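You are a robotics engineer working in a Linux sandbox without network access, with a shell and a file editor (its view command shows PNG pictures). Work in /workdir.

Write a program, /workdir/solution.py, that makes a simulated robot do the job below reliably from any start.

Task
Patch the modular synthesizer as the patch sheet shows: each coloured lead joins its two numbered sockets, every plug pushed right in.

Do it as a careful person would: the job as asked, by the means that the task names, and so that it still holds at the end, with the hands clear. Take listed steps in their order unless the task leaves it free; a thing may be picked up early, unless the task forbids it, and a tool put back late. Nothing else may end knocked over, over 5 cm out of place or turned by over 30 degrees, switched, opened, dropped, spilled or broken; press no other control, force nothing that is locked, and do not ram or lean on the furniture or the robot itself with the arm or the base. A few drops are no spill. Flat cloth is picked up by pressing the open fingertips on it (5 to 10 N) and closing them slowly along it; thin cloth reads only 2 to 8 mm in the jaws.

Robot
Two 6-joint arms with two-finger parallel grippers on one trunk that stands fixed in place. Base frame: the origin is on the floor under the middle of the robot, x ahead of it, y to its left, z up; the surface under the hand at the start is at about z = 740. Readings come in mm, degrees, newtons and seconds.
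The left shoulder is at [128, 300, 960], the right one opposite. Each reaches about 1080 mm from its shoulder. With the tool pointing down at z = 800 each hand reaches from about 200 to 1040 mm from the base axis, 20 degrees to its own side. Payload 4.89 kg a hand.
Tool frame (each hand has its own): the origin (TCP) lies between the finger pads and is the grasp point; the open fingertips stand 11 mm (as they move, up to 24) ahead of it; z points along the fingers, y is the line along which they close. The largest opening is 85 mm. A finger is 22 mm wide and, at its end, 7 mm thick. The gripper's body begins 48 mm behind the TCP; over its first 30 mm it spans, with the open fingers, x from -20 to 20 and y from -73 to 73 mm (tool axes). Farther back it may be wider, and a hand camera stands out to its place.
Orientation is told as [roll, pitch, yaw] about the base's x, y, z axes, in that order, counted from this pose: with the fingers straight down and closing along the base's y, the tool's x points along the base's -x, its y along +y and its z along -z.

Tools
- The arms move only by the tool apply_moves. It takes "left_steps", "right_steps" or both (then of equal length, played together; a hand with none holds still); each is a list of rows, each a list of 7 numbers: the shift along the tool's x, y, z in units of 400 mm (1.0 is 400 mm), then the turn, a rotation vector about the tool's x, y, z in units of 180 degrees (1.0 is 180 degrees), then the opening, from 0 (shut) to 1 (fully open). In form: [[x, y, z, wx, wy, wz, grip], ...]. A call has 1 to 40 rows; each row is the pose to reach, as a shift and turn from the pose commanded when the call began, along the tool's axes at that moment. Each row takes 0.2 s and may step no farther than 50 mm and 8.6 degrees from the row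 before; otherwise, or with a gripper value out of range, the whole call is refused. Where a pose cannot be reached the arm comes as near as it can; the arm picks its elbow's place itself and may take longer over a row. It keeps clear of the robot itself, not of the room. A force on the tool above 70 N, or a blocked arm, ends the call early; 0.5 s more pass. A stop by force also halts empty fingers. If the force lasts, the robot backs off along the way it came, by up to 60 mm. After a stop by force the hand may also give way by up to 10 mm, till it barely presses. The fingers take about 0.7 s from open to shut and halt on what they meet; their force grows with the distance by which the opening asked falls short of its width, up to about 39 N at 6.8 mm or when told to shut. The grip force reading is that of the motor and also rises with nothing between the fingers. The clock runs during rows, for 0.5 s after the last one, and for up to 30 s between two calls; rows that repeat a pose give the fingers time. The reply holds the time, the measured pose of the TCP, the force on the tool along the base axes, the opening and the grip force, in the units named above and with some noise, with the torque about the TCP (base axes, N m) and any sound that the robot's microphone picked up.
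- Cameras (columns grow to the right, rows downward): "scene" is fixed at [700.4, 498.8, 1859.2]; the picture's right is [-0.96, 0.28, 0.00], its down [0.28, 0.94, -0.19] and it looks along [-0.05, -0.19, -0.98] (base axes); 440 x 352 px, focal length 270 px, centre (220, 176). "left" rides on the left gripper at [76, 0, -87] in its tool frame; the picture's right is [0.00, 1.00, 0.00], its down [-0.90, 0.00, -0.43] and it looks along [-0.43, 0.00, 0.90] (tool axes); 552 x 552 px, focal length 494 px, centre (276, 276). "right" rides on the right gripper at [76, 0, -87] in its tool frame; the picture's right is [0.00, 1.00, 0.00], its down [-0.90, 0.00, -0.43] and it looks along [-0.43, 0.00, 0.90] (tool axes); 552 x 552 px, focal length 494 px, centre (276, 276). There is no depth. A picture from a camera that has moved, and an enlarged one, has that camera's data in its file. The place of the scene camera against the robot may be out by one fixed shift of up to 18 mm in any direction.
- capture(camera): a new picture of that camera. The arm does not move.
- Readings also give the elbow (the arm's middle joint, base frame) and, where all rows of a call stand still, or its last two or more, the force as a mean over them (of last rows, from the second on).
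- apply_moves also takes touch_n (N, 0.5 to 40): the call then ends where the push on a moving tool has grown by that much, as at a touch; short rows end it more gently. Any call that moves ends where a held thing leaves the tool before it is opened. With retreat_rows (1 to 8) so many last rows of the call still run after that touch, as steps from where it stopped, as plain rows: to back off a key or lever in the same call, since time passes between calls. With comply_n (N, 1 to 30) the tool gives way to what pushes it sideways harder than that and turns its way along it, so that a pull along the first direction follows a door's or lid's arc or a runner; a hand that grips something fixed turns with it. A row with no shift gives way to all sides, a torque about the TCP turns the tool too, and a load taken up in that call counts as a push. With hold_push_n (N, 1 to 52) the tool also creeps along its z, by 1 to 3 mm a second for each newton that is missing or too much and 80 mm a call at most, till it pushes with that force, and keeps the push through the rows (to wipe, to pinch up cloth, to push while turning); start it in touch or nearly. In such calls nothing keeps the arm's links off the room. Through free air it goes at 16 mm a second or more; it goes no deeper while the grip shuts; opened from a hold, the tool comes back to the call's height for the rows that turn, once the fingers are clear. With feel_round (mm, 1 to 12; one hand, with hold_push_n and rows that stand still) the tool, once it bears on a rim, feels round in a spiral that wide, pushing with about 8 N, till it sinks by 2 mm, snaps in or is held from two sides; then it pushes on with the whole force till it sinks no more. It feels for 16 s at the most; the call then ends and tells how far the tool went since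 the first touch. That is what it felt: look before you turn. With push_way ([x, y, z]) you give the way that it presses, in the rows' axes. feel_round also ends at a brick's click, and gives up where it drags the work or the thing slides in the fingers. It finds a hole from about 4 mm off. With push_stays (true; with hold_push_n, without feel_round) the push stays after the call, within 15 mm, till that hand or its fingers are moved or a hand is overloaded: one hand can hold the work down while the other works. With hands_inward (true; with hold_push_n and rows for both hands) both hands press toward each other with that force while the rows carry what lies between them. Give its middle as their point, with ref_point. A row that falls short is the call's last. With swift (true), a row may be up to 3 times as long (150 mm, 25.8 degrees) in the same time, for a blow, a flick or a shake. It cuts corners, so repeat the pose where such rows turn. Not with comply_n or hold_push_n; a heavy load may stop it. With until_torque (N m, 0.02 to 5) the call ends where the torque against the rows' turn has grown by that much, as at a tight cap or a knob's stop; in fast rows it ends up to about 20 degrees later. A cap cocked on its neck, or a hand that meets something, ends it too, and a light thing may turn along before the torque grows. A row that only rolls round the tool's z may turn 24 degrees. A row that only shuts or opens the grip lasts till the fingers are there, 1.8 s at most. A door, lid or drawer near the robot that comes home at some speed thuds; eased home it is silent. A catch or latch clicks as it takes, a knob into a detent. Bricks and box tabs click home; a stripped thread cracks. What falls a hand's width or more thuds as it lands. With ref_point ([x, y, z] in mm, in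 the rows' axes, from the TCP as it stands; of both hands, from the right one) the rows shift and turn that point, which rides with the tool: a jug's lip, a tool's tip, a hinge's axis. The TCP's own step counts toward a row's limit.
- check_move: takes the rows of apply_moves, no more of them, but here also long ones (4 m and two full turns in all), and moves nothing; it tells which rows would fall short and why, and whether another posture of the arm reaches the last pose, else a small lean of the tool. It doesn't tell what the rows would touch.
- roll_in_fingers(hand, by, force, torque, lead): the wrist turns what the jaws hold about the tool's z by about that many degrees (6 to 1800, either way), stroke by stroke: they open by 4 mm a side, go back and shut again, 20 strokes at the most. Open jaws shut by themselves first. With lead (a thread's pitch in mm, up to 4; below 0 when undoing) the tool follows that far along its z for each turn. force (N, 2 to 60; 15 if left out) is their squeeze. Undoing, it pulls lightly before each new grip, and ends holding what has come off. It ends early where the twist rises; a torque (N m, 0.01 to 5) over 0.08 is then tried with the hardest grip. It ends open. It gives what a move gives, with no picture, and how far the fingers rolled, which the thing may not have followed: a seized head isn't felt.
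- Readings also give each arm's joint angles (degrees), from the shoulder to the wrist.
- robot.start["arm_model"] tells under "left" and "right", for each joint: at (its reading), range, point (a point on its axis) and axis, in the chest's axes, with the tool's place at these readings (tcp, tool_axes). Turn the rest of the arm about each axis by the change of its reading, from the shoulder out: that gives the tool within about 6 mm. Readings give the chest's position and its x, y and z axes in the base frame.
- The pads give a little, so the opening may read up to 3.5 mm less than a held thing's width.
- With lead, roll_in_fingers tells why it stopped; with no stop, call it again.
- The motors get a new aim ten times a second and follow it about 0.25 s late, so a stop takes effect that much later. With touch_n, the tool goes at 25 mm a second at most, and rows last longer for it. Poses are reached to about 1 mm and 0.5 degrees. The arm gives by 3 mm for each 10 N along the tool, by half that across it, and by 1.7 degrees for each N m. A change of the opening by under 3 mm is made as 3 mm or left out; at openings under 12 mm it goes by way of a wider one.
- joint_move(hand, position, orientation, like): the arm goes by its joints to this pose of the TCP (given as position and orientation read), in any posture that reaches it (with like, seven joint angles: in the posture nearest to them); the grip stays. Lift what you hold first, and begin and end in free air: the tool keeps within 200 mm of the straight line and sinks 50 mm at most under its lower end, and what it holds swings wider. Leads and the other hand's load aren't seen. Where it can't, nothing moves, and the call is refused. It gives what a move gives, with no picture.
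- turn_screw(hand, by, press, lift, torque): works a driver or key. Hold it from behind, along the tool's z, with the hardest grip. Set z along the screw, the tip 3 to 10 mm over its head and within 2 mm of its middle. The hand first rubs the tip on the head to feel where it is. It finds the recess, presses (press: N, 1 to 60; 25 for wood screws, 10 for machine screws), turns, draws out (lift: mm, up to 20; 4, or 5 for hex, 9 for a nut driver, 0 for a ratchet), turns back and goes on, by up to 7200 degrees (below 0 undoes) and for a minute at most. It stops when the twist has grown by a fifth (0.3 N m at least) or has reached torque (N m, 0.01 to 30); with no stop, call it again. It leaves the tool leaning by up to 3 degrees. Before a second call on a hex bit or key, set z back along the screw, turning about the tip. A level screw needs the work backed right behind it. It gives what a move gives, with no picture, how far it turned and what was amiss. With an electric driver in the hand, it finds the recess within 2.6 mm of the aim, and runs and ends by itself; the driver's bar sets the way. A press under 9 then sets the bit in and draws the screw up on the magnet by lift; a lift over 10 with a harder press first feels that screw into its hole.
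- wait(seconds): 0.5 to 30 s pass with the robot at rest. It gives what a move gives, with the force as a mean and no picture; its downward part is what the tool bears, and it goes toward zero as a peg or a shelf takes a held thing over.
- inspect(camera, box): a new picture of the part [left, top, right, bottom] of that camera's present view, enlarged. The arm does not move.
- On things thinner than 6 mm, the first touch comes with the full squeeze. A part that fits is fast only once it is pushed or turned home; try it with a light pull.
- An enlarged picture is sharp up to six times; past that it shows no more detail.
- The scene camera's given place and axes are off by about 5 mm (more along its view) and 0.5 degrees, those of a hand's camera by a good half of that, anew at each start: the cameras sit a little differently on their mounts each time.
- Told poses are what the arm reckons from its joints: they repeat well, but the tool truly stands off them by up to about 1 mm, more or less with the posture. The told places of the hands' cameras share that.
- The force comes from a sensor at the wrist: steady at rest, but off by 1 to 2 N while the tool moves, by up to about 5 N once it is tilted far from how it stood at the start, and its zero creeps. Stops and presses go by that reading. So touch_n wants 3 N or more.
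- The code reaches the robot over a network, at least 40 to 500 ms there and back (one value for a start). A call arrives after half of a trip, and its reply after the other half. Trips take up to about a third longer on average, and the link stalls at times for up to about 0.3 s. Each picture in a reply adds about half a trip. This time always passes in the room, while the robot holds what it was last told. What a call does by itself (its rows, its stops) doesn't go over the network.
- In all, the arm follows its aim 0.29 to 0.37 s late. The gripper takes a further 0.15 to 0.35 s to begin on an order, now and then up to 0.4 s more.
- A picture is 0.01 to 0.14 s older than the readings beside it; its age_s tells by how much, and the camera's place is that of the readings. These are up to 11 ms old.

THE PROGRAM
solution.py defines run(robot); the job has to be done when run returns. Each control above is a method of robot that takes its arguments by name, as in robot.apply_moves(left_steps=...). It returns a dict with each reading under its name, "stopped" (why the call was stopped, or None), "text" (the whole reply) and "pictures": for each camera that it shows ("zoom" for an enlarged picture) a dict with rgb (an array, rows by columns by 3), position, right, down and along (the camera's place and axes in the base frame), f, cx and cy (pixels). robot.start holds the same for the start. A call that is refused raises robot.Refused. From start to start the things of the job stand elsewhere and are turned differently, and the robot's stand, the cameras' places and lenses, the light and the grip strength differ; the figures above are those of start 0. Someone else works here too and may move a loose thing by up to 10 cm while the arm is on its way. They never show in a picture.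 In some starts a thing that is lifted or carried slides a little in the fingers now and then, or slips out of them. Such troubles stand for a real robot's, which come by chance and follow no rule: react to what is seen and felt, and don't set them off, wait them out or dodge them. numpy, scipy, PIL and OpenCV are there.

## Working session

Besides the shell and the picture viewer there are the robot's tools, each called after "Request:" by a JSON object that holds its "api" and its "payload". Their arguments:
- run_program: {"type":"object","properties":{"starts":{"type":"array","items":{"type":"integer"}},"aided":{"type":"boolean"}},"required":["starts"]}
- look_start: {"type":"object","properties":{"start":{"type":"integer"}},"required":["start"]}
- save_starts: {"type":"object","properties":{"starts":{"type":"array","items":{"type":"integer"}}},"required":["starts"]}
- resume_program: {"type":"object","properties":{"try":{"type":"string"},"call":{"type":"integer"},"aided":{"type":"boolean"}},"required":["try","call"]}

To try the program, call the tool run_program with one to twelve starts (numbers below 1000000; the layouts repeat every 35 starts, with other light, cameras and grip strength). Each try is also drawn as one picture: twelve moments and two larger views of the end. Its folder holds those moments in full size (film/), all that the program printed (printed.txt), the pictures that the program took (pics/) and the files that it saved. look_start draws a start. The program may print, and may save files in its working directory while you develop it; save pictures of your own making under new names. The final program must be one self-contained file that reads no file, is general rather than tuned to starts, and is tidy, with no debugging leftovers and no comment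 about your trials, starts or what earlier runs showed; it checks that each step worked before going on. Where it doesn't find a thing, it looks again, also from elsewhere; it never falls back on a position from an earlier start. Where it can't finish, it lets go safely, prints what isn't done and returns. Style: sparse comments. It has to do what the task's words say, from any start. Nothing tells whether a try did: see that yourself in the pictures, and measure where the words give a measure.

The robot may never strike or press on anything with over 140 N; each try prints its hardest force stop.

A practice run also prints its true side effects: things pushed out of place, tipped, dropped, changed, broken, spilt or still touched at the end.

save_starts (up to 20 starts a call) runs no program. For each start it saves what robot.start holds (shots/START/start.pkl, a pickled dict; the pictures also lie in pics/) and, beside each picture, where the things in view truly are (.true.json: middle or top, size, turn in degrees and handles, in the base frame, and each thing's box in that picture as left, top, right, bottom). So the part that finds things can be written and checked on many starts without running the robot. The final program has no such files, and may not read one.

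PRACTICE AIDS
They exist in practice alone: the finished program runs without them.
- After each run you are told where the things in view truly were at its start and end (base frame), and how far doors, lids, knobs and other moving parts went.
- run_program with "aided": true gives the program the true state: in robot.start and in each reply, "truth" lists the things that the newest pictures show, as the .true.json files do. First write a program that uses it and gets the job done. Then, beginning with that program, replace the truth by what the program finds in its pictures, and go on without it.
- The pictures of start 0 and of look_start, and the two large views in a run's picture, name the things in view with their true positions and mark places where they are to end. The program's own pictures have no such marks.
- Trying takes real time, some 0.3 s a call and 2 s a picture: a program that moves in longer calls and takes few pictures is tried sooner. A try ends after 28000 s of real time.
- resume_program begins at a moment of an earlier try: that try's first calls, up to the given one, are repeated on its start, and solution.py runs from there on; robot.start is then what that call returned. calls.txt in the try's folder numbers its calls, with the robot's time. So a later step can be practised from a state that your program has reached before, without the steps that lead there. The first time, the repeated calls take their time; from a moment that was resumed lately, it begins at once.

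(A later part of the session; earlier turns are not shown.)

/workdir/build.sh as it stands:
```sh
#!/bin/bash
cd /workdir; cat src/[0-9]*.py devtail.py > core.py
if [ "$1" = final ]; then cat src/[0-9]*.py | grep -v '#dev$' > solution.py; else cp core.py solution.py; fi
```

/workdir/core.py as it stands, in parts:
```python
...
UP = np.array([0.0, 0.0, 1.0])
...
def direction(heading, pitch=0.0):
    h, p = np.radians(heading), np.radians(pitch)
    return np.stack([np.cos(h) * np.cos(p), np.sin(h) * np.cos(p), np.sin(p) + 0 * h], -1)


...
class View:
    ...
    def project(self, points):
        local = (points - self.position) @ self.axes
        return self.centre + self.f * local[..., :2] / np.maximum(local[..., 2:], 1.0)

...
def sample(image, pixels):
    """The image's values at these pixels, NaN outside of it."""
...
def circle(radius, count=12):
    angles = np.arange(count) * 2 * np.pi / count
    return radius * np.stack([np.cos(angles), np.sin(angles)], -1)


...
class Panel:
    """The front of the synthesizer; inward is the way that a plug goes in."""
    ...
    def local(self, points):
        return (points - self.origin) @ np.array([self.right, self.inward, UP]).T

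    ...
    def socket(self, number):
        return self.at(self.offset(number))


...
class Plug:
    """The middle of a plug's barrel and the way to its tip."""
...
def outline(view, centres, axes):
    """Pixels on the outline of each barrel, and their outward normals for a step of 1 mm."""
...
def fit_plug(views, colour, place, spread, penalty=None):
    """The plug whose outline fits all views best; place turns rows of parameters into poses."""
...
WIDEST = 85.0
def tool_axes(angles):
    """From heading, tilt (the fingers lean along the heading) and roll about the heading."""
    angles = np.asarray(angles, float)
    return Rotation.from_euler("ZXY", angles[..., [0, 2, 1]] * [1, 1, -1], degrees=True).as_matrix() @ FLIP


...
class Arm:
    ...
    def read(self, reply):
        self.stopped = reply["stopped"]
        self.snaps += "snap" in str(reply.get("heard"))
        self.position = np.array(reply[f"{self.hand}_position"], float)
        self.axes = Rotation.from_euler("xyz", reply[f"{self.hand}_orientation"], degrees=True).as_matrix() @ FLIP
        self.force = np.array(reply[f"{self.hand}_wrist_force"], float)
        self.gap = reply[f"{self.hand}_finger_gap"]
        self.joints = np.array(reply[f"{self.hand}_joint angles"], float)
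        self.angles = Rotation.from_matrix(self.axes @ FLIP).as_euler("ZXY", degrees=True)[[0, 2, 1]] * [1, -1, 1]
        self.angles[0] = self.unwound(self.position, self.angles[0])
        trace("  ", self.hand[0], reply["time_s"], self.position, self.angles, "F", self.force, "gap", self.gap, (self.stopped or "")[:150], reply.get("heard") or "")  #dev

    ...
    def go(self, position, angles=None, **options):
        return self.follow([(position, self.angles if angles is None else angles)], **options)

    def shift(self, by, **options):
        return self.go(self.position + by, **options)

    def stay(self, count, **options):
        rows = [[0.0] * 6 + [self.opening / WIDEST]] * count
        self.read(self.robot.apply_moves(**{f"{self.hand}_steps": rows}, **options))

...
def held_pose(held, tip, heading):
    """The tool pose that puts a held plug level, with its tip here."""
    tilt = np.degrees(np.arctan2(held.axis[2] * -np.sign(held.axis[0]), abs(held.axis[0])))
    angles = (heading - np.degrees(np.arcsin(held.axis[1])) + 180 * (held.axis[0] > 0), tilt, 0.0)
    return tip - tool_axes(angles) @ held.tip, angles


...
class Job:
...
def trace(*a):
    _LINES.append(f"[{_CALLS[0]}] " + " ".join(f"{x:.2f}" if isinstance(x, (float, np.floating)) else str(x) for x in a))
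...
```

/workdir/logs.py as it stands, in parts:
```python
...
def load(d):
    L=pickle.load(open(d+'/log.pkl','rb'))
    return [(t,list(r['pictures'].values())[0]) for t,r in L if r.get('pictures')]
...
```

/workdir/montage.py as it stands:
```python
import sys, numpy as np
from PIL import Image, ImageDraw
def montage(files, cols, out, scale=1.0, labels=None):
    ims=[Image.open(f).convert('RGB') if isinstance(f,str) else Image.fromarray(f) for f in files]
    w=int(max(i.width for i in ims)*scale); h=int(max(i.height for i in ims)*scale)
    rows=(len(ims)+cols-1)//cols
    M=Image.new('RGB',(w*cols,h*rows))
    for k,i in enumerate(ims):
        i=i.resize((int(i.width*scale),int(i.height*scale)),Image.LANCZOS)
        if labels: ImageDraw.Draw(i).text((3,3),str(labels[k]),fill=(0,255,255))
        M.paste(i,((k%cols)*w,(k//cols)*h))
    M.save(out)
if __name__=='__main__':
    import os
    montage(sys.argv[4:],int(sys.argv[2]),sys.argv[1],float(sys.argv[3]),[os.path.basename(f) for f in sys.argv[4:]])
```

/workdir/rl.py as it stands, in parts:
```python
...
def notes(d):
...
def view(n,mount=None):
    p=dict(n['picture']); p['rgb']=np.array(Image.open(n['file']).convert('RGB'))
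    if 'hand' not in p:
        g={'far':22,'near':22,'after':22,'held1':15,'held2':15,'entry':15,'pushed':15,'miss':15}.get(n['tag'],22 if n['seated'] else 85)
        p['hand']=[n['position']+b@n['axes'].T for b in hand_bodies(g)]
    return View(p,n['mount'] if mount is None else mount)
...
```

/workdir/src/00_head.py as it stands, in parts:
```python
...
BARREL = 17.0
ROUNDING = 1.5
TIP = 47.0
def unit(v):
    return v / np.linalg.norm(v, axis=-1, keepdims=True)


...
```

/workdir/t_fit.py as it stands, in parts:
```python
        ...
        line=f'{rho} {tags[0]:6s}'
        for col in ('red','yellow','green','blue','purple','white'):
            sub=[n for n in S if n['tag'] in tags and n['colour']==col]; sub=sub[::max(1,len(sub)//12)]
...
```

```bash
cd /workdir && sed -i "s/('red','yellow','green'/('red','green'/" t_fit.py && export OMP_NUM_THREADS=1 && time python3 t_fit.py 1.0 1.5 2.0 2.5
```

```text
1.0 near   | red -1.3±0.6 d-1.9±0.5 0.93 | gre -2.0±0.6 d-1.6±0.7 0.86 | blu -0.4±0.4 d-0.4±0.5 0.94 | pur -1.5±0.3 d-1.2±0.8 0.92 | whi -1.5±0.6 d-1.2±0.4 0.83
1.0 held1  | red 1.2±0.8 d0.7±1.0 0.85 | gre 1.3±0.7 d0.7±1.0 0.86 | blu 0.9±0.5 d-0.6±0.7 0.86 | pur -0.0±0.6 d0.5±1.3 0.78 | whi 26.1±19.2 d0.2±3.9 0.54
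1.5 near   | red -0.5±0.7 d-1.9±0.4 0.92 | gre -0.6±0.6 d-1.5±0.7 0.86 | blu 0.7±0.4 d-0.4±0.5 0.93 | pur -0.3±0.3 d-1.0±0.8 0.92 | whi -0.6±0.4 d-1.2±0.3 0.82
1.5 held1  | red 0.4±0.9 d0.3±0.9 0.86 | gre 0.3±0.6 d1.0±0.8 0.86 | blu 0.1±0.5 d-1.0±0.5 0.86 | pur -0.5±0.7 d0.4±1.1 0.78 | whi 26.7±18.9 d-0.7±3.6 0.52
2.0 near   | red 0.7±0.7 d-1.7±0.4 0.92 | gre 0.6±0.6 d-1.5±0.7 0.85 | blu 1.8±0.5 d-0.2±0.5 0.93 | pur 0.9±0.2 d-0.9±0.7 0.92 | whi 0.2±0.5 d-0.9±0.5 0.83
2.0 held1  | red -0.6±1.1 d0.1±1.1 0.86 | gre -0.4±0.7 d0.7±1.3 0.86 | blu -0.7±0.6 d-1.1±0.7 0.87 | pur -1.2±0.6 d-0.0±0.9 0.78 | whi 27.1±17.9 d-0.3±4.1 0.59
2.5 near   | red 1.5±0.5 d-1.4±0.3 0.91 | gre 1.9±0.5 d-1.3±0.6 0.85 | blu 2.2±0.5 d-0.1±0.5 0.92 | pur 2.1±0.5 d-0.7±0.7 0.92 | whi 1.4±0.4 d-0.8±0.4 0.82
2.5 held1  | red -1.5±1.0 d0.3±1.0 0.87 | gre -1.6±0.7 d0.4±0.7 0.86 | blu -1.3±0.7 d-1.5±0.6 0.87 | pur -2.1±0.8 d-0.3±0.8 0.78 | whi 27.8±19.8 d-1.0±4.4 0.59
real	0m17.018s
user	0m31.570s
sys	0m0.896s
```

```bash
cd /workdir && sed -i 's/ROUNDING = 1.5/ROUNDING = 1.6/' src/00_head.py && ./build.sh && cat > t_fit2.py <<'E'
import sys,pickle,core
from rl import *
from multiprocessing import Pool
S=pickle.load(open('set10.pkl','rb'))
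class A: pass
sl=lambda p:np.degrees(np.arctan2(p.axis[2],-p.axis[0]))
def narrow(view, colour, arm, held):
    def place(x):
        slant = np.arctan2(held.axis[2], -held.axis[0]) + np.radians(x[:, 3])
        axes = unit(np.stack([-np.cos(slant), np.radians(x[:, 4]), np.sin(slant)], -1))
        return arm.position + (held.centre * [1, 0, 1] + x[:, :3]) @ arm.axes.T, axes @ arm.axes.T
    plug = fit_plug([view], colour, place, np.array([3.0, 0.5, 3.0, 4.0, 0.5]))
    return Plug(arm.axes.T @ (plug.centre - arm.position), arm.axes.T @ plug.axis, plug.score)
def one(a):
    n,pert,fn=a
    v=view(n); c,ax=n['true']
    R=n['axes']; arm=A(); arm.position,arm.axes=n['position'],R
    h=Plug(R.T@(c-n['position'])*[1,0,1],R.T@ax*[1,0,1])
    s=np.radians(sl(h)+pert[2]); up=np.array([-h.axis[2],0,h.axis[0]])
    g=Plug(h.centre+pert[0]*h.axis+pert[1]*up,[-np.cos(s),0,np.sin(s)])
    f=(narrow if fn=='narrow' else fit_held)(v,n['colour'],arm,g)
    return sl(f)-sl(h),(f.tip-h.tip)@up,(f.tip-h.tip)@h.axis,f.score
if __name__=='__main__':
  with Pool() as pool:
    for pert in ((0,0,0),(4,0,0),(-4,0,0),(0,3,0),(0,-3,0),(0,0,7),(0,0,-7),(0,-4,-15),(6,0,15)):
        line=f'{str(pert):12s}'
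        for col in ('red','blue','purple','white'):
            sub=[n for n in S if n['tag']!='near' and n['colour']==col]; sub=sub[::max(1,len(sub)//(30 if col=='white' else 10))]
            r=np.array(pool.map(one,[(n,pert,sys.argv[1]) for n in sub]))
            line+=f" | {col[:3]} {np.median(r[:,0]):.1f}±{r[:,0].std():.1f} u{np.median(r[:,1]):.1f}±{r[:,1].std():.1f} a{np.median(r[:,2]):.1f} {r[:,3].min():.2f}"
        print(line)
E
export OMP_NUM_THREADS=1; time python3 t_fit2.py narrow
```

```text
(0, 0, 0)    | red -0.7±0.7 u-1.2±0.7 a0.4 0.86 | blu 0.2±0.8 u-0.6±0.5 a-2.0 0.88 | pur -0.6±0.5 u-0.4±0.6 a-0.5 0.79 | whi -1.5±4.4 u-0.7±3.3 a0.7 0.43
(4, 0, 0)    | red -1.7±0.7 u-1.7±0.7 a1.9 0.86 | blu -0.8±0.9 u-1.0±0.6 a-0.1 0.88 | pur -1.7±0.4 u-0.8±0.5 a1.3 0.78 | whi -1.7±2.6 u-1.1±2.1 a2.1 0.43
(-4, 0, 0)   | red 0.5±0.8 u-1.2±0.9 a-2.3 0.86 | blu 0.7±0.8 u-0.3±0.5 a-3.8 0.89 | pur 0.3±0.6 u-0.2±0.7 a-3.2 0.79 | whi -0.9±3.1 u0.2±2.3 a-1.1 0.39
(0, 3, 0)    | red 0.0±0.7 u-1.4±0.6 a-0.6 0.86 | blu 0.2±0.8 u-0.7±0.5 a-2.5 0.88 | pur -0.1±0.4 u-0.6±0.7 a-1.1 0.79 | whi -1.1±4.3 u-0.5±3.0 a-0.2 0.41
(0, -3, 0)   | red -1.0±0.9 u-1.6±0.7 a0.8 0.85 | blu -0.5±0.7 u-1.0±0.5 a-1.3 0.88 | pur -1.1±0.6 u-0.6±0.7 a0.4 0.79 | whi -1.2±3.4 u-0.8±2.6 a0.9 0.39
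(0, 0, 7)    | red 1.9±0.6 u-2.6±0.6 a-1.0 0.85 | blu 2.1±0.6 u-1.5±0.5 a-2.5 0.88 | pur 1.1±0.7 u-1.6±0.5 a-1.6 0.78 | whi 0.9±5.9 u-2.1±5.3 a-0.4 0.42
(0, 0, -7)   | red -3.2±1.2 u0.8±1.1 a0.4 0.87 | blu -3.3±0.8 u1.3±0.6 a-1.1 0.89 | pur -3.8±1.1 u0.9±0.8 a-0.3 0.79 | whi -4.4±3.3 u1.2±2.3 a0.0 0.46
(0, -4, -15) | red -7.3±1.2 u1.6±1.0 a3.1 0.80 | blu -7.0±1.0 u2.5±0.5 a1.2 0.80 | pur -7.5±1.8 u2.7±0.9 a2.8 0.77 | whi -10.0±4.9 u3.9±3.5 a1.2 0.43
(6, 0, 15)   | red 2.9±0.8 u-4.3±0.8 a0.8 0.85 | blu 3.2±0.5 u-3.4±0.9 a-1.1 0.88 | pur 2.1±0.9 u-3.5±0.8 a-0.2 0.77 | whi 13.4±11.4 u-7.9±9.8 a-0.1 0.44
real	0m15.753s
user	0m27.809s
sys	0m0.748s
```

```bash
cd /workdir && python3 - <<'E'
s=open('src/40_arm.py').read()
s=s.replace('''        self.gap = reply[''','''        self.torque = np.array(reply[f"{self.hand}_ft_torque"], float)
        self.gap = reply[''')
s=s.replace('''    def stay(self, count, **options):
''','''    def nudge(self, shift, spin, pivot):
        """Moves the aim a little, whatever the load: a shift, and a turn (degrees) about the pivot."""
        row = np.r_[shift @ self.axes / 400, spin @ self.axes / 180, self.opening / WIDEST].tolist()
        self.read(self.robot.apply_moves(**{f"{self.hand}_steps": [row] * 3},
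                                         ref_point=((pivot - self.position) @ self.axes).tolist()))

    def stay(self, count, **options):
''')
open('src/40_arm.py','w').write(s)
from rl import *
for n in notes('010_start2'):
    if n['call']==180: print(n['mount'].tolist(),n['panel'].origin.tolist(),n['panel'].heading)
E
./build.sh; ls shots | head -3; cat > exp6.py <<'E'

def _run(robot):
    print([k for k in robot.start])
    job = Job(robot); arm = job.arm; arm.opening = 0.0
    job.mount = np.array(MOUNT); job.panel = panel = Panel(*PANEL); inward = panel.inward
    hole = panel.socket(8)
    def true_hold():
        r = robot.capture(camera="left")
        t = min([t for t in r["truth"] if t["name"] == "blue synthesizer plug"], key=lambda t: np.linalg.norm(np.array(t["centre"]) - arm.position))
        ax = direction(t["yaw"] + 90, t["tilt"] - 90)
        h = Plug(arm.axes.T @ (np.array(t["centre"]) - 9 * ax - arm.position) * [1, 0, 1], arm.axes.T @ ax * [1, 0, 1])
        trace("true", h.centre, np.degrees(np.arctan2(h.axis[2], -h.axis[0])))
        return h
    for dp, dy, du in ((0, 0, 0), (3, 0, 0), (-3, 0, 0), (0, 2.5, 0), (5, 0, 0), (-5, 0, 0), (0, 0, 1.5), (0, 0, -2.5)):
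        job.held = true_hold()
        trace("=====", dp, dy, du)
        angles = np.array(held_pose(job.held, hole, panel.heading)[1]) + [dy, dp, 0]
        def at(d): return hole + d * inward + du * UP - tool_axes(angles) @ job.held.tip
        arm.go(at(-14), angles); arm.go(at(-4), angles, step=5)
        f0, t0 = arm.force, arm.torque
        stuck = 0
        for k in range(22):
            force, torque, depth = arm.force - f0, arm.torque - t0, job.depth()
            push = -force @ inward
            pivot = arm.position + arm.axes @ job.held.tip - max(depth, 0) / 2 * inward
            torque = torque + np.cross(arm.position - pivot, force) / 1000
            torque -= torque @ inward * inward
            side = force + push * inward
            trace(f"d {depth:.1f} push {push:.1f} side {side@panel.right:.1f} {side[2]:.1f} T {torque@panel.right:.2f} {torque[2]:.2f} ang", arm.angles, "tip", (panel.local(arm.position + arm.axes @ job.held.tip) - panel.local(hole))[[0, 2]])
            if depth > 22.5: break
            step = 2.5
            if push > (14 if depth < 6 else 30):
                stuck += 1; step = -0.5
                if stuck > 5: break
            spin = np.clip(10 * np.sign(torque) * np.maximum(np.abs(torque) - 0.03, 0), -1.2, 1.2)
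            arm.nudge(step * inward + 0.1 * side, spin, pivot)
        arm.nudge(-0.18 * push * inward, np.zeros(3), arm.position)
        arm.shift(-(job.depth() + 14) * inward, step=4)
E
python3 - <<'E'
from rl import *
for n in notes('010_start2'):
    if n['call']==180: open('exp_state.py','w').write(f"\nMOUNT={n['mount'].tolist()}\nPANEL=({n['panel'].origin.tolist()},{n['panel'].heading})\n")
E
cat core.py exp_state.py exp6.py > solution.py
```

```text
[2.2018601630196866, 1.2925117480832236, -6.25054954045972, -0.09243811117481286, 0.27401051262679765, 0.22251201364294032] [812.3523812123086, 204.68000520102112, 786.0977423739648] -44.960469195660124
0
1
10
```

Request:
{"api": "resume_program", "payload": {"try": "010_start2", "call": 187, "aided": true}}

```text
start 2: the program ran to its end; ended at 598 s after 149 calls; force stops 0; side effects: modular is still touched; modular blue a is still touched; picture: runs/011_start2/film.png
truly, at the start (base frame, mm): blue synthesizer lead middle [499.0, 227.0, 749.0]; blue synthesizer plug middle [605.0, 149.0, 753.0], turned -135.0 degrees; blue synthesizer plug middle [576.0, 120.0, 753.0], turned -135.0 degrees; red synthesizer lead middle [932.0, 637.0, 749.0]; red synthesizer plug middle [1036.0, 555.0, 753.0], turned -137.0 degrees; red synthesizer plug middle [1006.0, 528.0, 753.0], turned -137.0 degrees; purple synthesizer lead middle [440.0, 170.0, 749.0]; purple synthesizer plug middle [547.0, 91.0, 753.0], turned -135.0 degrees; purple synthesizer plug middle [517.0, 62.0, 753.0], turned -135.0 degrees; green synthesizer lead middle [872.0, 581.0, 749.0]; green synthesizer plug middle [976.0, 499.0, 753.0], turned -137.0 degrees; green synthesizer plug middle [946.0, 472.0, 753.0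], turned -137.0 degrees; white synthesizer lead middle [382.0, 112.0, 749.0]; white synthesizer plug middle [488.0, 33.0, 753.0], turned -135.0 degrees; white synthesizer plug middle [459.0, 5.0, 753.0], turned -135.0 degrees; yellow synthesizer lead middle [812.0, 525.0, 749.0]
truly, at the end (base frame, mm): blue synthesizer lead middle [623.0, 277.0, 755.0]; blue synthesizer plug middle [763.0, 227.0, 784.0], turned -134.0 degrees; blue synthesizer plug middle [581.0, 115.0, 754.0], turned 174.0 degrees; red synthesizer lead middle [820.0, 384.0, 765.0]; red synthesizer plug middle [982.0, 385.0, 788.0], turned -135.0 degrees; red synthesizer plug middle [821.0, 224.0, 788.0], turned -135.0 degrees; purple synthesizer lead middle [440.0, 170.0, 749.0]; purple synthesizer plug middle [547.0, 91.0, 754.0], turned -135.0 degrees; purple synthesizer plug middle [517.0, 62.0, 754.0], turned -135.0 degrees; green synthesizer lead middle [767.0, 330.0, 765.0]; green synthesizer plug middle [929.0, 331.0, 788.0], turned -135.0 degrees; green synthesizer plug middle [767.0, 170.0, 788.0], turned -135.0 degrees; white synthesizer lead middle [382.0, 112.0, 749.0]; white synthesizer plug middle [488.0, 33.0, 754.0], turned -135.0 degrees; white synthesizer plug middle [459.0, 5.0, 754.0], turned -135.0 degrees; yellow synthesizer lead middle [811.0, 524.0, 749.0]
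['stopped', 'text', 'time_s', 'left_position', 'left_orientation', 'left_wrist_force', 'left_ft_torque', 'left_finger_gap', 'left_grasp_force', 'left_joint angles', 'left_elbow', 'right_position', 'right_orientation', 'right_wrist_force', 'right_still pressing with', 'right_ft_torque', 'right_finger_gap', 'right_grasp_force', 'right_joint angles', 'right_elbow', "left joints allow a turn about the tool's z of", 'chest position', 'chest axes', 'truth', 'pictures', 'arm_model']
```

```bash
cd /workdir; grep -v "\]    [lr] " runs/011_start2/trace.txt | cut -d' ' -f2- | cut -c1-110
```

```text
true [-1.1  0.  21.5] 24.40
===== 0 0 0
d -3.7 push 0.0 side 0.0 0.0 T 0.00 0.00 ang [-45.2  24.3   0.1] tip [ 0. -1.]
d -1.8 push 0.1 side -0.1 0.0 T -0.01 -0.01 ang [-45.2  24.3   0.1] tip [ 0.3 -1. ]
d 1.0 push -0.2 side -0.2 0.1 T -0.05 -0.02 ang [-45.2  24.3   0.1] tip [ 0.2 -1.2]
d 2.4 push 3.3 side -0.4 0.7 T 0.03 0.00 ang [-45.   24.2   0.2] tip [-0.3 -0. ]
d 5.7 push 0.6 side -0.4 1.3 T -0.00 0.03 ang [-44.9  24.1  -0. ] tip [-0.3 -0. ]
d 8.0 push -1.1 side -1.4 0.6 T -0.10 -0.00 ang [-44.9  24.2   0. ] tip [-0.2  0.1]
d 10.5 push 1.3 side 0.1 0.2 T 0.04 0.02 ang [-44.9  23.8  -0.2] tip [-0.4 -0.3]
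d 11.7 push 4.8 side -0.0 0.6 T 0.01 0.07 ang [-44.8  23.6  -0.2] tip [-0.4 -0.6]
d 12.9 push 9.7 side 0.9 1.2 T 0.01 0.06 ang [-44.7  23.2  -0.2] tip [-0.6 -0.9]
d 15.1 push 10.7 side -0.6 2.5 T -0.05 -0.08 ang [-44.3  23.2   0.1] tip [-0.5  0. ]
d 17.5 push 11.2 side 0.5 3.5 T -0.13 0.00 ang [-44.7  23.   -0.3] tip [-0.4  0.8]
d 19.2 push 12.6 side -1.4 3.0 T -0.12 -0.07 ang [-44.6  22.1  -0.1] tip [-0.5  0.4]
d 19.7 push 17.5 side 0.5 2.1 T 0.07 0.06 ang [-44.9  20.9  -0.4] tip [-0.4 -0.5]
d 20.6 push 23.3 side 1.0 3.1 T -0.03 0.06 ang [-44.9  20.9  -0.3] tip [-0.4 -0.5]
d 23.6 push 22.8 side 0.5 4.0 T -0.10 -0.01 ang [-44.3  20.8  -0.3] tip [-0.9 -0.4]
true [-0.2  0.  23.2] 20.00
===== 3 0 0
d -3.5 push 0.0 side 0.0 0.0 T 0.00 0.00 ang [-45.   22.6   0.3] tip [ 0.  -0.2]
d -1.7 push 0.4 side -0.4 0.3 T 0.03 -0.06 ang [-45.   22.6   0.3] tip [ 0.4 -0.1]
d 1.5 push 0.1 side -0.4 0.0 T 0.02 -0.04 ang [-45.   22.6   0.3] tip [0.1 0.3]
d 4.0 push 1.4 side -1.7 1.8 T -0.02 -0.01 ang [-45.3  22.8   0.4] tip [-0.2  0.9]
d 6.3 push 0.4 side -0.4 0.5 T 0.01 0.01 ang [-45.5  22.7   0.3] tip [0.  0.9]
d 9.0 push -0.1 side -0.1 0.3 T -0.02 -0.01 ang [-45.5  22.7   0.3] tip [-0.2  0.8]
d 10.2 push 3.0 side -0.7 0.9 T -0.05 -0.04 ang [-45.4  22.5   0.4] tip [-0.1  0.6]
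d 11.1 push 9.0 side 1.8 3.6 T -0.22 0.08 ang [-45.5  22.2   0.3] tip [-0.3  1. ]
d 13.0 push 11.3 side -0.0 1.3 T 0.02 0.01 ang [-45.   20.4   0.1] tip [-0.4  0.6]
d 15.1 push 11.2 side -0.5 1.9 T -0.08 0.00 ang [-44.8  20.4   0.2] tip [-0.5  1.3]
d 18.3 push 11.0 side -0.3 2.8 T 0.04 0.02 ang [-44.8  19.9   0.3] tip [-0.6  1.5]
d 19.1 push 14.6 side 0.3 3.4 T 0.02 0.02 ang [-44.7  19.8   0.3] tip [-0.8  1.3]
d 20.0 push 18.8 side 0.1 2.1 T 0.10 0.01 ang [-44.7  19.5   0.2] tip [-0.5  1. ]
d 21.1 push 23.8 side 1.8 2.9 T -0.08 0.04 ang [-44.9  19.6   0. ] tip [-0.7  1.3]
d 23.2 push 25.0 side 0.7 3.8 T -0.06 0.04 ang [-44.7  19.3   0.1] tip [-0.7  1.2]
true [ 1.1  0.  23.7] 18.70
===== -3 0 0
d -3.6 push 0.0 side 0.0 0.0 T 0.00 0.00 ang [-44.9  16.    0.2] tip [ 0.6 -0.1]
d -1.0 push -0.6 side -0.1 -0.2 T -0.08 -0.03 ang [-44.9  16.    0.2] tip [ 0.3 -0.3]
d 1.6 push -0.1 side -0.3 0.4 T -0.05 -0.02 ang [-44.9  15.6   0. ] tip [0.1 0.2]
d 2.0 push 4.2 side -0.6 1.7 T -0.06 -0.02 ang [-44.8  15.5   0. ] tip [0.  0.5]
d 6.0 push 0.5 side -0.5 0.9 T -0.00 -0.05 ang [-44.9  15.4   0. ] tip [-0.1  0.4]
d 8.8 push -0.9 side 0.8 0.1 T -0.08 -0.02 ang [-45.4  15.4   0. ] tip [-0.5  0.3]
d 10.3 push 1.9 side -0.5 0.2 T -0.08 -0.01 ang [-44.9  14.7   0.2] tip [-0.2 -0. ]
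d 11.3 push 6.9 side 0.1 0.8 T 0.02 0.00 ang [-44.8  14.5   0.2] tip [-0.3 -0. ]
d 13.1 push 8.5 side -0.1 -0.4 T 0.13 -0.02 ang [-44.9  14.4   0.1] tip [-0.2 -0.5]
d 16.5 push 5.0 side -1.8 -0.6 T 0.02 -0.02 ang [-44.7  15.1   0.3] tip [-0.3 -0.8]
d 17.8 push 9.4 side -0.6 0.2 T -0.02 -0.02 ang [-44.8  14.9   0.2] tip [-0.1 -0.8]
d 19.0 push 14.5 side 0.8 1.1 T 0.03 -0.03 ang [-44.9  14.7   0.1] tip [-0.4 -0.9]
d 19.6 push 18.0 side 0.1 1.7 T 0.00 -0.05 ang [-44.9  14.5   0.1] tip [-0.3 -1. ]
d 22.2 push 16.7 side -0.0 0.5 T 0.05 -0.01 ang [-45.3  14.6   0.1] tip [-0.3 -1.3]
d 25.3 push 16.8 side 1.0 1.3 T 0.04 -0.00 ang [-45.3  14.7   0.1] tip [-0.6 -1.3]
true [-0.9  0.  24.5] 16.60
===== 0 2.50 0
d -4.0 push 0.0 side 0.0 0.0 T 0.00 0.00 ang [-42.5  16.5   0.3] tip [ 0. -0.]
d -1.4 push -0.3 side -0.1 0.5 T -0.10 0.01 ang [-42.5  16.5   0.3] tip [-0.2 -0.4]
d 1.4 push -0.4 side 0.0 0.1 T -0.11 0.02 ang [-42.5  15.8  -0.1] tip [-0.3 -0.2]
d 2.7 push 3.7 side 1.1 1.9 T -0.05 -0.04 ang [-42.7  15.1   0.1] tip [-0.1  0.5]
d 6.5 push -0.5 side -1.3 0.6 T -0.09 -0.01 ang [-42.4  15.3   0.2] tip [-0.3  0.9]
d 8.6 push 0.4 side -1.6 0.6 T -0.05 0.00 ang [-42.4  14.9   0. ] tip [-0.2  0.5]
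d 10.6 push 1.8 side -0.4 0.3 T -0.03 0.03 ang [-42.4  14.8   0. ] tip [-0.4  0.1]
d 11.9 push 6.4 side -0.8 0.6 T 0.04 -0.01 ang [-42.4  14.5   0. ] tip [-0.5  0.4]
d 12.4 push 12.2 side 0.1 1.7 T -0.03 -0.03 ang [-42.4  14.2   0. ] tip [-0.5  0.3]
d 15.3 push 12.4 side -0.9 1.1 T 0.13 -0.13 ang [-42.5  14.1   0.1] tip [-1.3  0. ]
d 18.0 push 8.2 side -2.1 0.4 T 0.02 -0.04 ang [-43.3  14.8   0.3] tip [-1.1 -0. ]
d 19.4 push 13.3 side -0.7 0.5 T 0.01 -0.04 ang [-43.4  14.6   0.2] tip [-0.8  0.1]
d 20.5 push 17.3 side 1.5 2.9 T -0.04 -0.01 ang [-43.6  14.5   0.1] tip [-0.8 -0.1]
d 21.2 push 21.5 side 0.8 2.5 T 0.01 -0.05 ang [-43.5  14.1   0. ] tip [-0.8 -0.3]
d 25.1 push 17.6 side -0.1 1.1 T 0.06 -0.04 ang [-44.   14.3   0.1] tip [-1.1 -0.3]
true [-1.5  0.  24.6] 16.30
===== 5 0 0
d -4.6 push 0.0 side 0.0 0.0 T 0.00 0.00 ang [-44.9  21.1   0.2] tip [ 0.3 -0.1]
d -1.9 push 0.3 side -0.6 0.0 T 0.03 -0.07 ang [-44.9  21.1   0.2] tip [ 0.2 -0.4]
d 0.0 push 0.1 side 0.1 0.2 T -0.01 0.01 ang [-45.4  21.1   0.2] tip [-0.4 -0.6]
d 0.9 push 6.1 side 0.7 1.5 T -0.05 -0.03 ang [-45.5  20.9   0.1] tip [-0.2 -1. ]
d 5.1 push 1.1 side -0.7 2.2 T 0.05 -0.08 ang [-45.4  21.3   0.2] tip [-0.2  0.5]
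d 7.5 push 2.3 side -1.0 0.6 T 0.04 -0.01 ang [-45.8  21.3   0.3] tip [-0.2  0.1]
d 7.7 push 9.3 side 0.2 1.5 T 0.01 -0.01 ang [-45.9  21.    0.2] tip [-0.2 -0.1]
d 7.8 push 16.1 side 1.1 2.4 T -0.04 0.02 ang [-45.9  20.7   0.2] tip [-0.3 -0.4]
d 7.8 push 23.3 side -0.1 3.4 T -0.15 -0.01 ang [-45.8  20.2   0.1] tip [-0.2 -1. ]
d 8.1 push 29.2 side -0.1 -0.2 T 0.06 -0.01 ang [-45.6  18.5   0. ] tip [-0.5 -2.6]
d 8.9 push 33.5 side 0.3 0.9 T -0.13 0.05 ang [-45.6  18.1   0. ] tip [-0.6 -2.9]
d 9.2 push 33.7 side 0.1 -1.2 T 0.13 0.03 ang [-45.5  17.4  -0.1] tip [-0.7 -3.4]
d 9.3 push 32.1 side -0.7 0.2 T -0.04 0.00 ang [-45.2  18.4  -0.1] tip [-0.8 -2.5]
d 9.4 push 30.3 side 0.3 -0.1 T -0.05 -0.00 ang [-45.4  18.4  -0.2] tip [-0.7 -2.5]
d 9.4 push 27.9 side -0.5 1.5 T -0.15 0.01 ang [-45.3  18.6  -0.1] tip [-0.7 -2.3]
d 10.0 push 31.5 side 0.4 -1.1 T 0.10 0.02 ang [-45.7  17.1   0. ] tip [-0.5 -3.2]
d 10.1 push 30.9 side -0.2 -0.3 T -0.01 0.00 ang [-45.5  17.4   0.1] tip [-0.5 -2.9]
true [ 0.3  0.  23.9] 12.70
===== -5 0 0
d -4.3 push 0.0 side 0.0 0.0 T 0.00 0.00 ang [-45.    7.8   0. ] tip [-0.1 -0.1]
d -1.6 push 0.1 side -0.4 -0.3 T 0.05 -0.05 ang [-45.    7.8   0. ] tip [-0.2  0.8]
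d 1.0 push -0.0 side -0.1 -0.1 T -0.02 -0.03 ang [-45.    7.8   0. ] tip [-0.3  0.4]
d 2.5 push 3.9 side 0.2 1.4 T -0.09 -0.01 ang [-45.5   7.6   0. ] tip [-0.   0.4]
d 5.6 push -0.8 side -0.3 1.6 T -0.08 -0.00 ang [-45.5   7.8   0.1] tip [-0.3  1.2]
d 7.5 push -0.1 side -0.1 0.5 T -0.08 -0.03 ang [-45.5   7.1   0.2] tip [-0.3  0.1]
d 9.7 push 3.2 side 0.8 -1.2 T 0.07 0.05 ang [-45.4   6.6   0. ] tip [-0.3  0.2]
d 9.6 push 13.5 side 0.5 1.4 T 0.14 -0.00 ang [-45.4   6.1   0. ] tip [-0.3 -0.3]
d 10.4 push 16.4 side 0.1 1.6 T 0.08 -0.03 ang [-45.3   6.8   0.1] tip [-0.4 -0.1]
d 12.5 push 16.6 side -0.2 0.3 T 0.13 -0.05 ang [-45.1   7.3  -0.1] tip [-0.6 -0.6]
d 17.5 push 9.0 side -2.3 -1.3 T 0.00 -0.00 ang [-45.2   8.4   0.2] tip [-0.7 -0.3]
d 19.0 push 12.6 side 0.1 -0.2 T -0.01 0.02 ang [-45.3   8.2   0.1] tip [-0.9 -0.6]
d 20.0 push 16.3 side 0.5 0.7 T 0.00 0.02 ang [-45.3   8.    0. ] tip [-0.8 -0.8]
d 21.0 push 20.6 side 0.2 1.6 T 0.05 0.04 ang [-45.3   7.7   0. ] tip [-0.8 -1. ]
d 24.5 push 16.3 side -0.9 -1.4 T -0.07 -0.01 ang [-45.    8.   -0.2] tip [-0.9 -1.5]
true [ 0.8 -0.  25.3] 11.30
===== 0 0 1.50
d -3.9 push 0.0 side 0.0 0.0 T 0.00 0.00 ang [-45.2  11.2   0.1] tip [-0.1  1. ]
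d -1.3 push 0.1 side -0.1 0.3 T -0.01 0.02 ang [-45.2  11.2   0.1] tip [-0.3  0.8]
d 1.0 push -0.2 side 0.2 0.2 T -0.08 0.04 ang [-45.2  11.2   0.1] tip [0.2 0.8]
d 3.9 push 0.1 side -0.6 0.2 T -0.04 0.01 ang [-45.1  10.9  -0.1] tip [0.1 1.3]
d 6.9 push 0.4 side -0.4 0.2 T 0.06 -0.01 ang [-45.2  10.9  -0.1] tip [0. 1.]
d 9.5 push -0.0 side -0.1 0.0 T 0.01 0.01 ang [-45.2  10.9  -0.2] tip [-0.3  1. ]
d 11.0 push 3.3 side -0.4 0.8 T 0.02 -0.03 ang [-45.2  10.7  -0.2] tip [-0.2  0.4]
d 12.2 push 6.4 side -0.3 1.1 T -0.02 0.02 ang [-45.1  10.8   0.1] tip [-0.3  0.4]
d 14.1 push 5.9 side 0.2 0.3 T -0.08 0.01 ang [-45.2  10.7   0.1] tip [-0.3  0.5]
d 17.1 push 5.7 side -0.6 0.5 T -0.09 -0.02 ang [-45.1  10.3   0.1] tip [-0.6  0.6]
d 18.2 push 7.4 side 0.7 -0.2 T -0.04 0.03 ang [-45.    9.8   0.1] tip [-0.6  0.3]
d 19.3 push 12.8 side -0.4 0.6 T -0.03 -0.03 ang [-44.9   9.5   0.1] tip [-0.4  0.5]
d 20.2 push 19.3 side 0.6 3.1 T 0.00 0.01 ang [-44.9   9.3   0.1] tip [-0.6  0.2]
d 23.8 push 15.6 side -0.2 0.6 T 0.06 0.01 ang [-44.9   9.3   0.1] tip [-0.4  0.1]
true [ 0.5  0.  25.9] 10.40
===== 0 0 -2.50
d -4.2 push 0.0 side 0.0 0.0 T 0.00 0.00 ang [-45.1  10.2  -0.5] tip [ 0.6 -2.8]
d -1.8 push 0.4 side -0.1 0.1 T 0.03 -0.01 ang [-45.   10.2  -0.5] tip [ 0.2 -3.1]
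d 0.7 push 1.9 side -0.2 0.0 T 0.01 -0.02 ang [-45.   10.2  -0.5] tip [-0.1 -2.2]
d 0.7 push 8.4 side 0.3 1.7 T 0.01 -0.02 ang [-45.    9.9  -0.5] tip [-0.1 -2.3]
d 0.6 push 15.1 side 1.3 1.6 T 0.13 0.00 ang [-45.1   9.4  -0.6] tip [-0.1 -3.4]
d 0.7 push 13.4 side -0.1 0.5 T 0.09 -0.04 ang [-45.   10.2  -0.3] tip [ 0.1 -3.7]
d 0.7 push 23.4 side 0.6 1.7 T 0.09 -0.03 ang [-45.   10.2  -0.3] tip [ 0.1 -4. ]
d 0.8 push 19.0 side 0.9 -0.1 T -0.01 0.01 ang [-44.9  10.8  -0.5] tip [-0.2 -4. ]
d 0.8 push 18.9 side 0.9 0.0 T -0.02 0.01 ang [-44.9  10.8  -0.5] tip [-0.2 -4. ]
d 0.7 push 16.5 side -0.1 0.3 T -0.01 -0.01 ang [-44.8  11.   -0.4] tip [-0.2 -4.1]
d 0.8 push 16.5 side 0.1 0.3 T 0.01 0.01 ang [-44.8  11.   -0.4] tip [-0.1 -4.1]
cpu 0.49
```

```bash
cd /workdir && cat > t_white.py <<'E'
from t_fit2 import *
from montage import montage
sub=[n for n in S if n['tag']!='near' and n['colour']=='white']
print(len(sub)); ims=[];lab=[]
for n in sub[::2][:24]:
    v=view(n); c,ax=n['true']; R=n['axes']; arm=A(); arm.position,arm.axes=n['position'],R
    h=Plug(R.T@(c-n['position'])*[1,0,1],R.T@ax*[1,0,1]); f=narrow(v,'white',arm,h)
    im=cv2.resize(v.rgb[250:440,216:336],None,fx=2,fy=2,interpolation=cv2.INTER_CUBIC).copy()
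    for q in outline(v,(arm.position+R@f.centre)[None],(R@f.axis)[None])[0][0]: cv2.circle(im,tuple(np.round((q-[216,250])*2).astype(int)),1,(0,255,255),-1)
    ims.append(im); lab.append(f"{n['dir'][-1]} {n['call']} T{sl(h):.0f} E{sl(f):.1f} {f.score:.2f}")
montage(ims,8,'view/a.png',0.9,lab)
E
python3 t_white.py
```

```text
41
```

View /workdir/view/a.png

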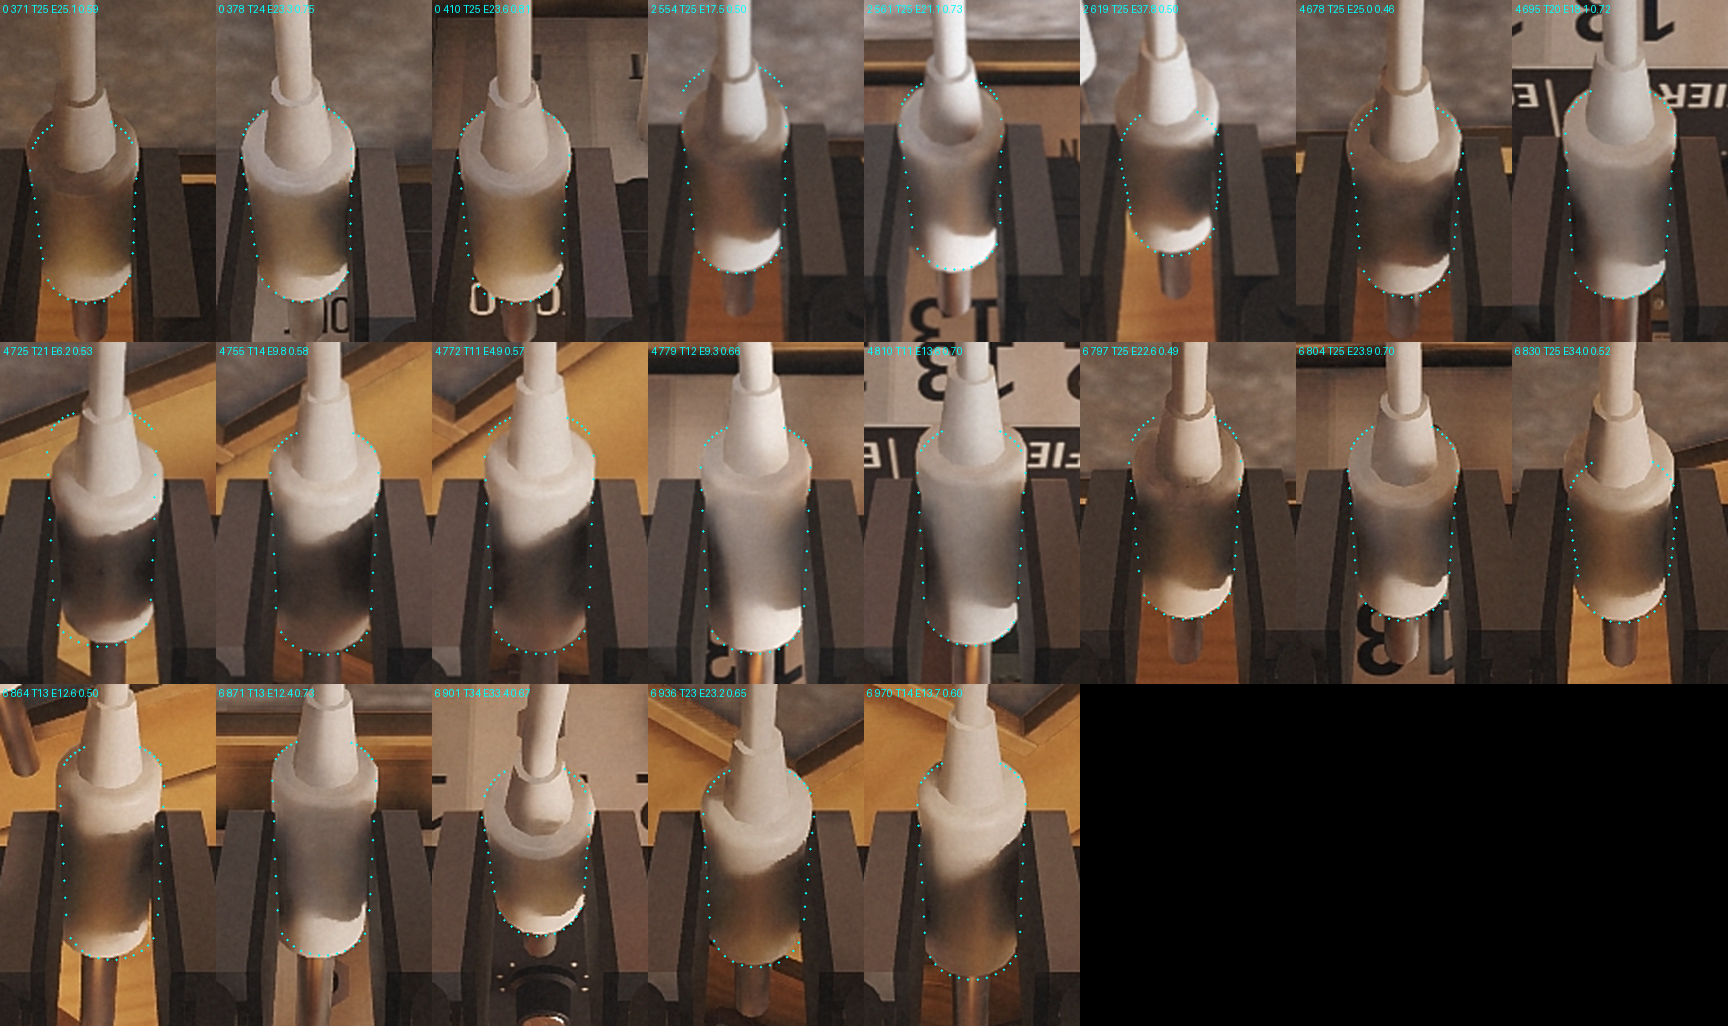

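```bash
cd /workdir && cat > t_fit3.py <<'E'
import sys,pickle,core
from rl import *
from multiprocessing import Pool
S=pickle.load(open('set10.pkl','rb'))
class A: pass
sl=lambda p:np.degrees(np.arctan2(p.axis[2],-p.axis[0]))
def sides(a0,a1,r0,r1,n): return [(a,r,0.0,ang) for a,r in zip(np.linspace(a0,a1,n),np.linspace(r0,r1,n)) for ang in (0,180)]
def arc(a,r,rho,angles): return [(a,r,rho,ang) for ang in angles]
BARREL_EDGES=sides(-14,14,7.5,7.5,8)+arc(15.4,5.9,1.6,np.linspace(25,155,12))+arc(-15.4,5.9,1.6,-np.r_[20:56:7,125:161:7])
def model(P):
    return np.array(sides(-14,14,7.5,7.5,3)+arc(15.4,5.9,1.6,np.linspace(25,155,12))+arc(-15.4,5.9,1.6,-np.r_[20:56:7,125:161:7])
      +sides(-28,-19,P['c1']+.1,P['c0']-.25,4)+arc(P['ca'],P['c1'],0,np.linspace(30,150,7))+arc(-17,P['c0'],0,np.linspace(30,150,5))
      +sides(34,43,P['pr'],P['pr'],3)+arc(P['tip']-P['prho'],P['pr']-P['prho'],P['prho'],np.linspace(30,150,7)))
def outline2(view, centres, axes, edges):
    eye = unit(view.position - centres)
    lean = (eye * axes).sum(-1, keepdims=True)
    side, ahead, bulge, axes, centres, lean = (v[:, None] for v in (unit(np.cross(axes, eye)), unit(axes - lean * eye), -np.sign(lean) * unit(eye - lean * axes), axes, centres, lean))
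    along, radius, rounding, angle = edges.T[..., None]
    c, s = np.cos(np.radians(angle)), np.sin(np.radians(angle))
    normals = unit(c * (np.abs(lean) + 1e-6) * side + s * ahead)
    points = centres + along * axes + radius * (c * side + s * bulge) + rounding * normals
    pixels = view.project(points)
    return pixels, view.project(points + normals) - pixels
def score(view,centres,axes,edges,w):
    px,n=outline2(view,centres,axes,edges); t=n[...,::-1]*[1,-1]
    step=lambda d:np.linalg.norm(sample(view.logs,px-w*d)-sample(view.logs,px+w*d),axis=-1)
    return np.nan_to_num(np.tanh((step(n)-0.7*step(t))/SAT)).mean(1)
SAT=0.35
def fit(view,arm,held,P,spread=np.array([4.0,0.5,4.0,6.0,0.5]),pen=0.003):
    edges=model(P)
    def place(x):
        slant = np.arctan2(held.axis[2], -held.axis[0]) + np.radians(x[:, 3])
        axes = unit(np.stack([-np.cos(slant), np.radians(x[:, 4]), np.sin(slant)], -1))
        return arm.position + (held.centre * [1, 0, 1] + x[:, :3]) @ arm.axes.T, axes @ arm.axes.T
    random = np.random.default_rng(0)
    mean, cover = np.zeros(len(spread)), np.diag(np.square(spread))
    for width in (1.3,1.3,1.0,1.0, 0.8, 0.6, 0.5, 0.4, 0.3, 0.3, 0.3,0.3):
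        tries = random.multivariate_normal(mean, cover, 1000)
        scores = score(view,*place(tries),edges,width)-pen*np.square(tries / spread).sum(1)
        best = tries[np.argsort(-scores)[:35]]
        mean, cover = best.mean(0), 1.5 * np.cov(best.T) + np.diag(np.square(spread)) * 1e-4
    c,a=place(mean[None])
    return Plug(arm.axes.T@(c[0]-arm.position),arm.axes.T@a[0],score(view,c,a,edges,0.5)[0])
P0=dict(c0=4.5,c1=3.0,ca=-29,pr=3.1,tip=47,prho=1.5)
def setup(n):
    v=view(n); c,ax=n['true']
    R=n['axes']; arm=A(); arm.position,arm.axes=n['position'],R
    return v,arm,Plug(R.T@(c-n['position'])*[1,0,1],R.T@ax*[1,0,1])
def one(a):
    n,pert,P=a
    v,arm,h=setup(n)
    s=np.radians(sl(h)+pert[2]); up=np.array([-h.axis[2],0,h.axis[0]])
    g=Plug(h.centre+pert[0]*h.axis+pert[1]*up,[-np.cos(s),0,np.sin(s)])
    f=fit(v,arm,g,P)
    return sl(f)-sl(h),(f.tip-h.tip)@up,(f.tip-h.tip)@h.axis,f.score
if __name__=='__main__':
  if sys.argv[1]=='show':
    from montage import montage
    ims=[];lab=[]
    for n in [n for n in S if n['tag']!='near'][::18]:
        v,arm,h=setup(n); f=fit(v,arm,h,P0); R=arm.axes
        im=cv2.resize(v.rgb[260:460,226:326],None,fx=4,fy=4,interpolation=cv2.INTER_CUBIC).copy()
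        for q in outline2(v,(arm.position+R@f.centre)[None],(R@f.axis)[None],model(P0))[0][0]: cv2.circle(im,tuple(np.round((q-[226,260])*4).astype(int)),1,(0,255,255),-1)
        ims.append(im); lab.append(f"{n['dir'][-1]} {n['call']} T{sl(h):.0f} E{sl(f):.1f} {f.score:.2f}")
    montage(ims[:12],6,'view/a.png',0.75,lab); sys.exit()
  with Pool() as pool:
    for pert in ((0,0,0),(4,0,0),(0,-3,0),(0,0,7),(0,0,-7),(0,-4,-15),(6,0,15)):
        line=f'{str(pert):12s}'
        for col in ('red','blue','purple','white'):
            sub=[n for n in S if n['tag']!='near' and n['colour']==col]; sub=sub[::max(1,len(sub)//(30 if col=='white' else 10))]
            r=np.array(pool.map(one,[(n,pert,P0) for n in sub]))
            line+=f" | {col[:3]} {np.median(r[:,0]):.1f}±{r[:,0].std():.1f} u{np.median(r[:,1]):.1f}±{r[:,1].std():.1f} a{np.median(r[:,2]):.1f} {r[:,3].min():.2f}"
        print(line)
E
export OMP_NUM_THREADS=1; python3 t_fit3.py show; time python3 t_fit3.py run
```

```text
(0, 0, 0)    | red -0.2±0.3 u-2.0±0.6 a0.4 0.72 | blu -0.2±0.4 u-1.8±0.5 a-0.1 0.72 | pur -0.3±0.5 u-1.6±0.6 a0.3 0.68 | whi 0.2±1.2 u-1.3±0.9 a-0.7 0.48
(4, 0, 0)    | red -0.2±0.4 u-2.2±0.4 a0.4 0.72 | blu -0.3±0.3 u-2.1±0.5 a0.3 0.72 | pur -0.5±0.5 u-2.0±0.6 a0.8 0.66 | whi -0.0±0.6 u-1.4±1.0 a-0.2 0.51
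(0, -3, 0)   | red -0.2±0.3 u-2.2±0.6 a0.5 0.72 | blu -0.2±0.3 u-1.8±0.5 a-0.1 0.72 | pur -0.3±0.5 u-1.8±0.5 a0.3 0.69 | whi -0.1±1.2 u-1.3±0.7 a-0.5 0.57
(0, 0, 7)    | red 0.0±0.3 u-2.0±0.5 a0.2 0.71 | blu 0.1±3.0 u-1.9±0.4 a-0.4 0.64 | pur -0.3±0.5 u-1.7±0.6 a0.2 0.71 | whi 0.2±1.7 u-1.3±0.9 a-0.8 0.49
(0, 0, -7)   | red -0.2±0.3 u-2.0±0.5 a0.5 0.72 | blu -0.2±0.4 u-1.8±0.4 a-0.2 0.72 | pur -0.4±0.4 u-1.9±0.6 a0.3 0.70 | whi 0.1±1.8 u-1.2±1.9 a-0.6 0.55
(0, -4, -15) | red -0.1±4.8 u-2.0±3.8 a0.5 0.54 | blu -0.3±2.6 u-1.8±3.6 a-0.1 0.62 | pur -0.5±0.4 u-1.9±0.6 a0.7 0.71 | whi -0.1±1.4 u-1.4±1.9 a-0.3 0.58
(6, 0, 15)   | red 0.0±0.4 u-2.0±0.5 a-0.2 0.72 | blu -0.2±2.9 u-2.0±0.4 a-0.0 0.62 | pur -0.2±0.3 u-1.6±0.6 a0.2 0.70 | whi 0.3±10.1 u-1.4±5.2 a-0.7 0.17
real	0m39.660s
user	1m7.134s
sys	0m6.045s
```

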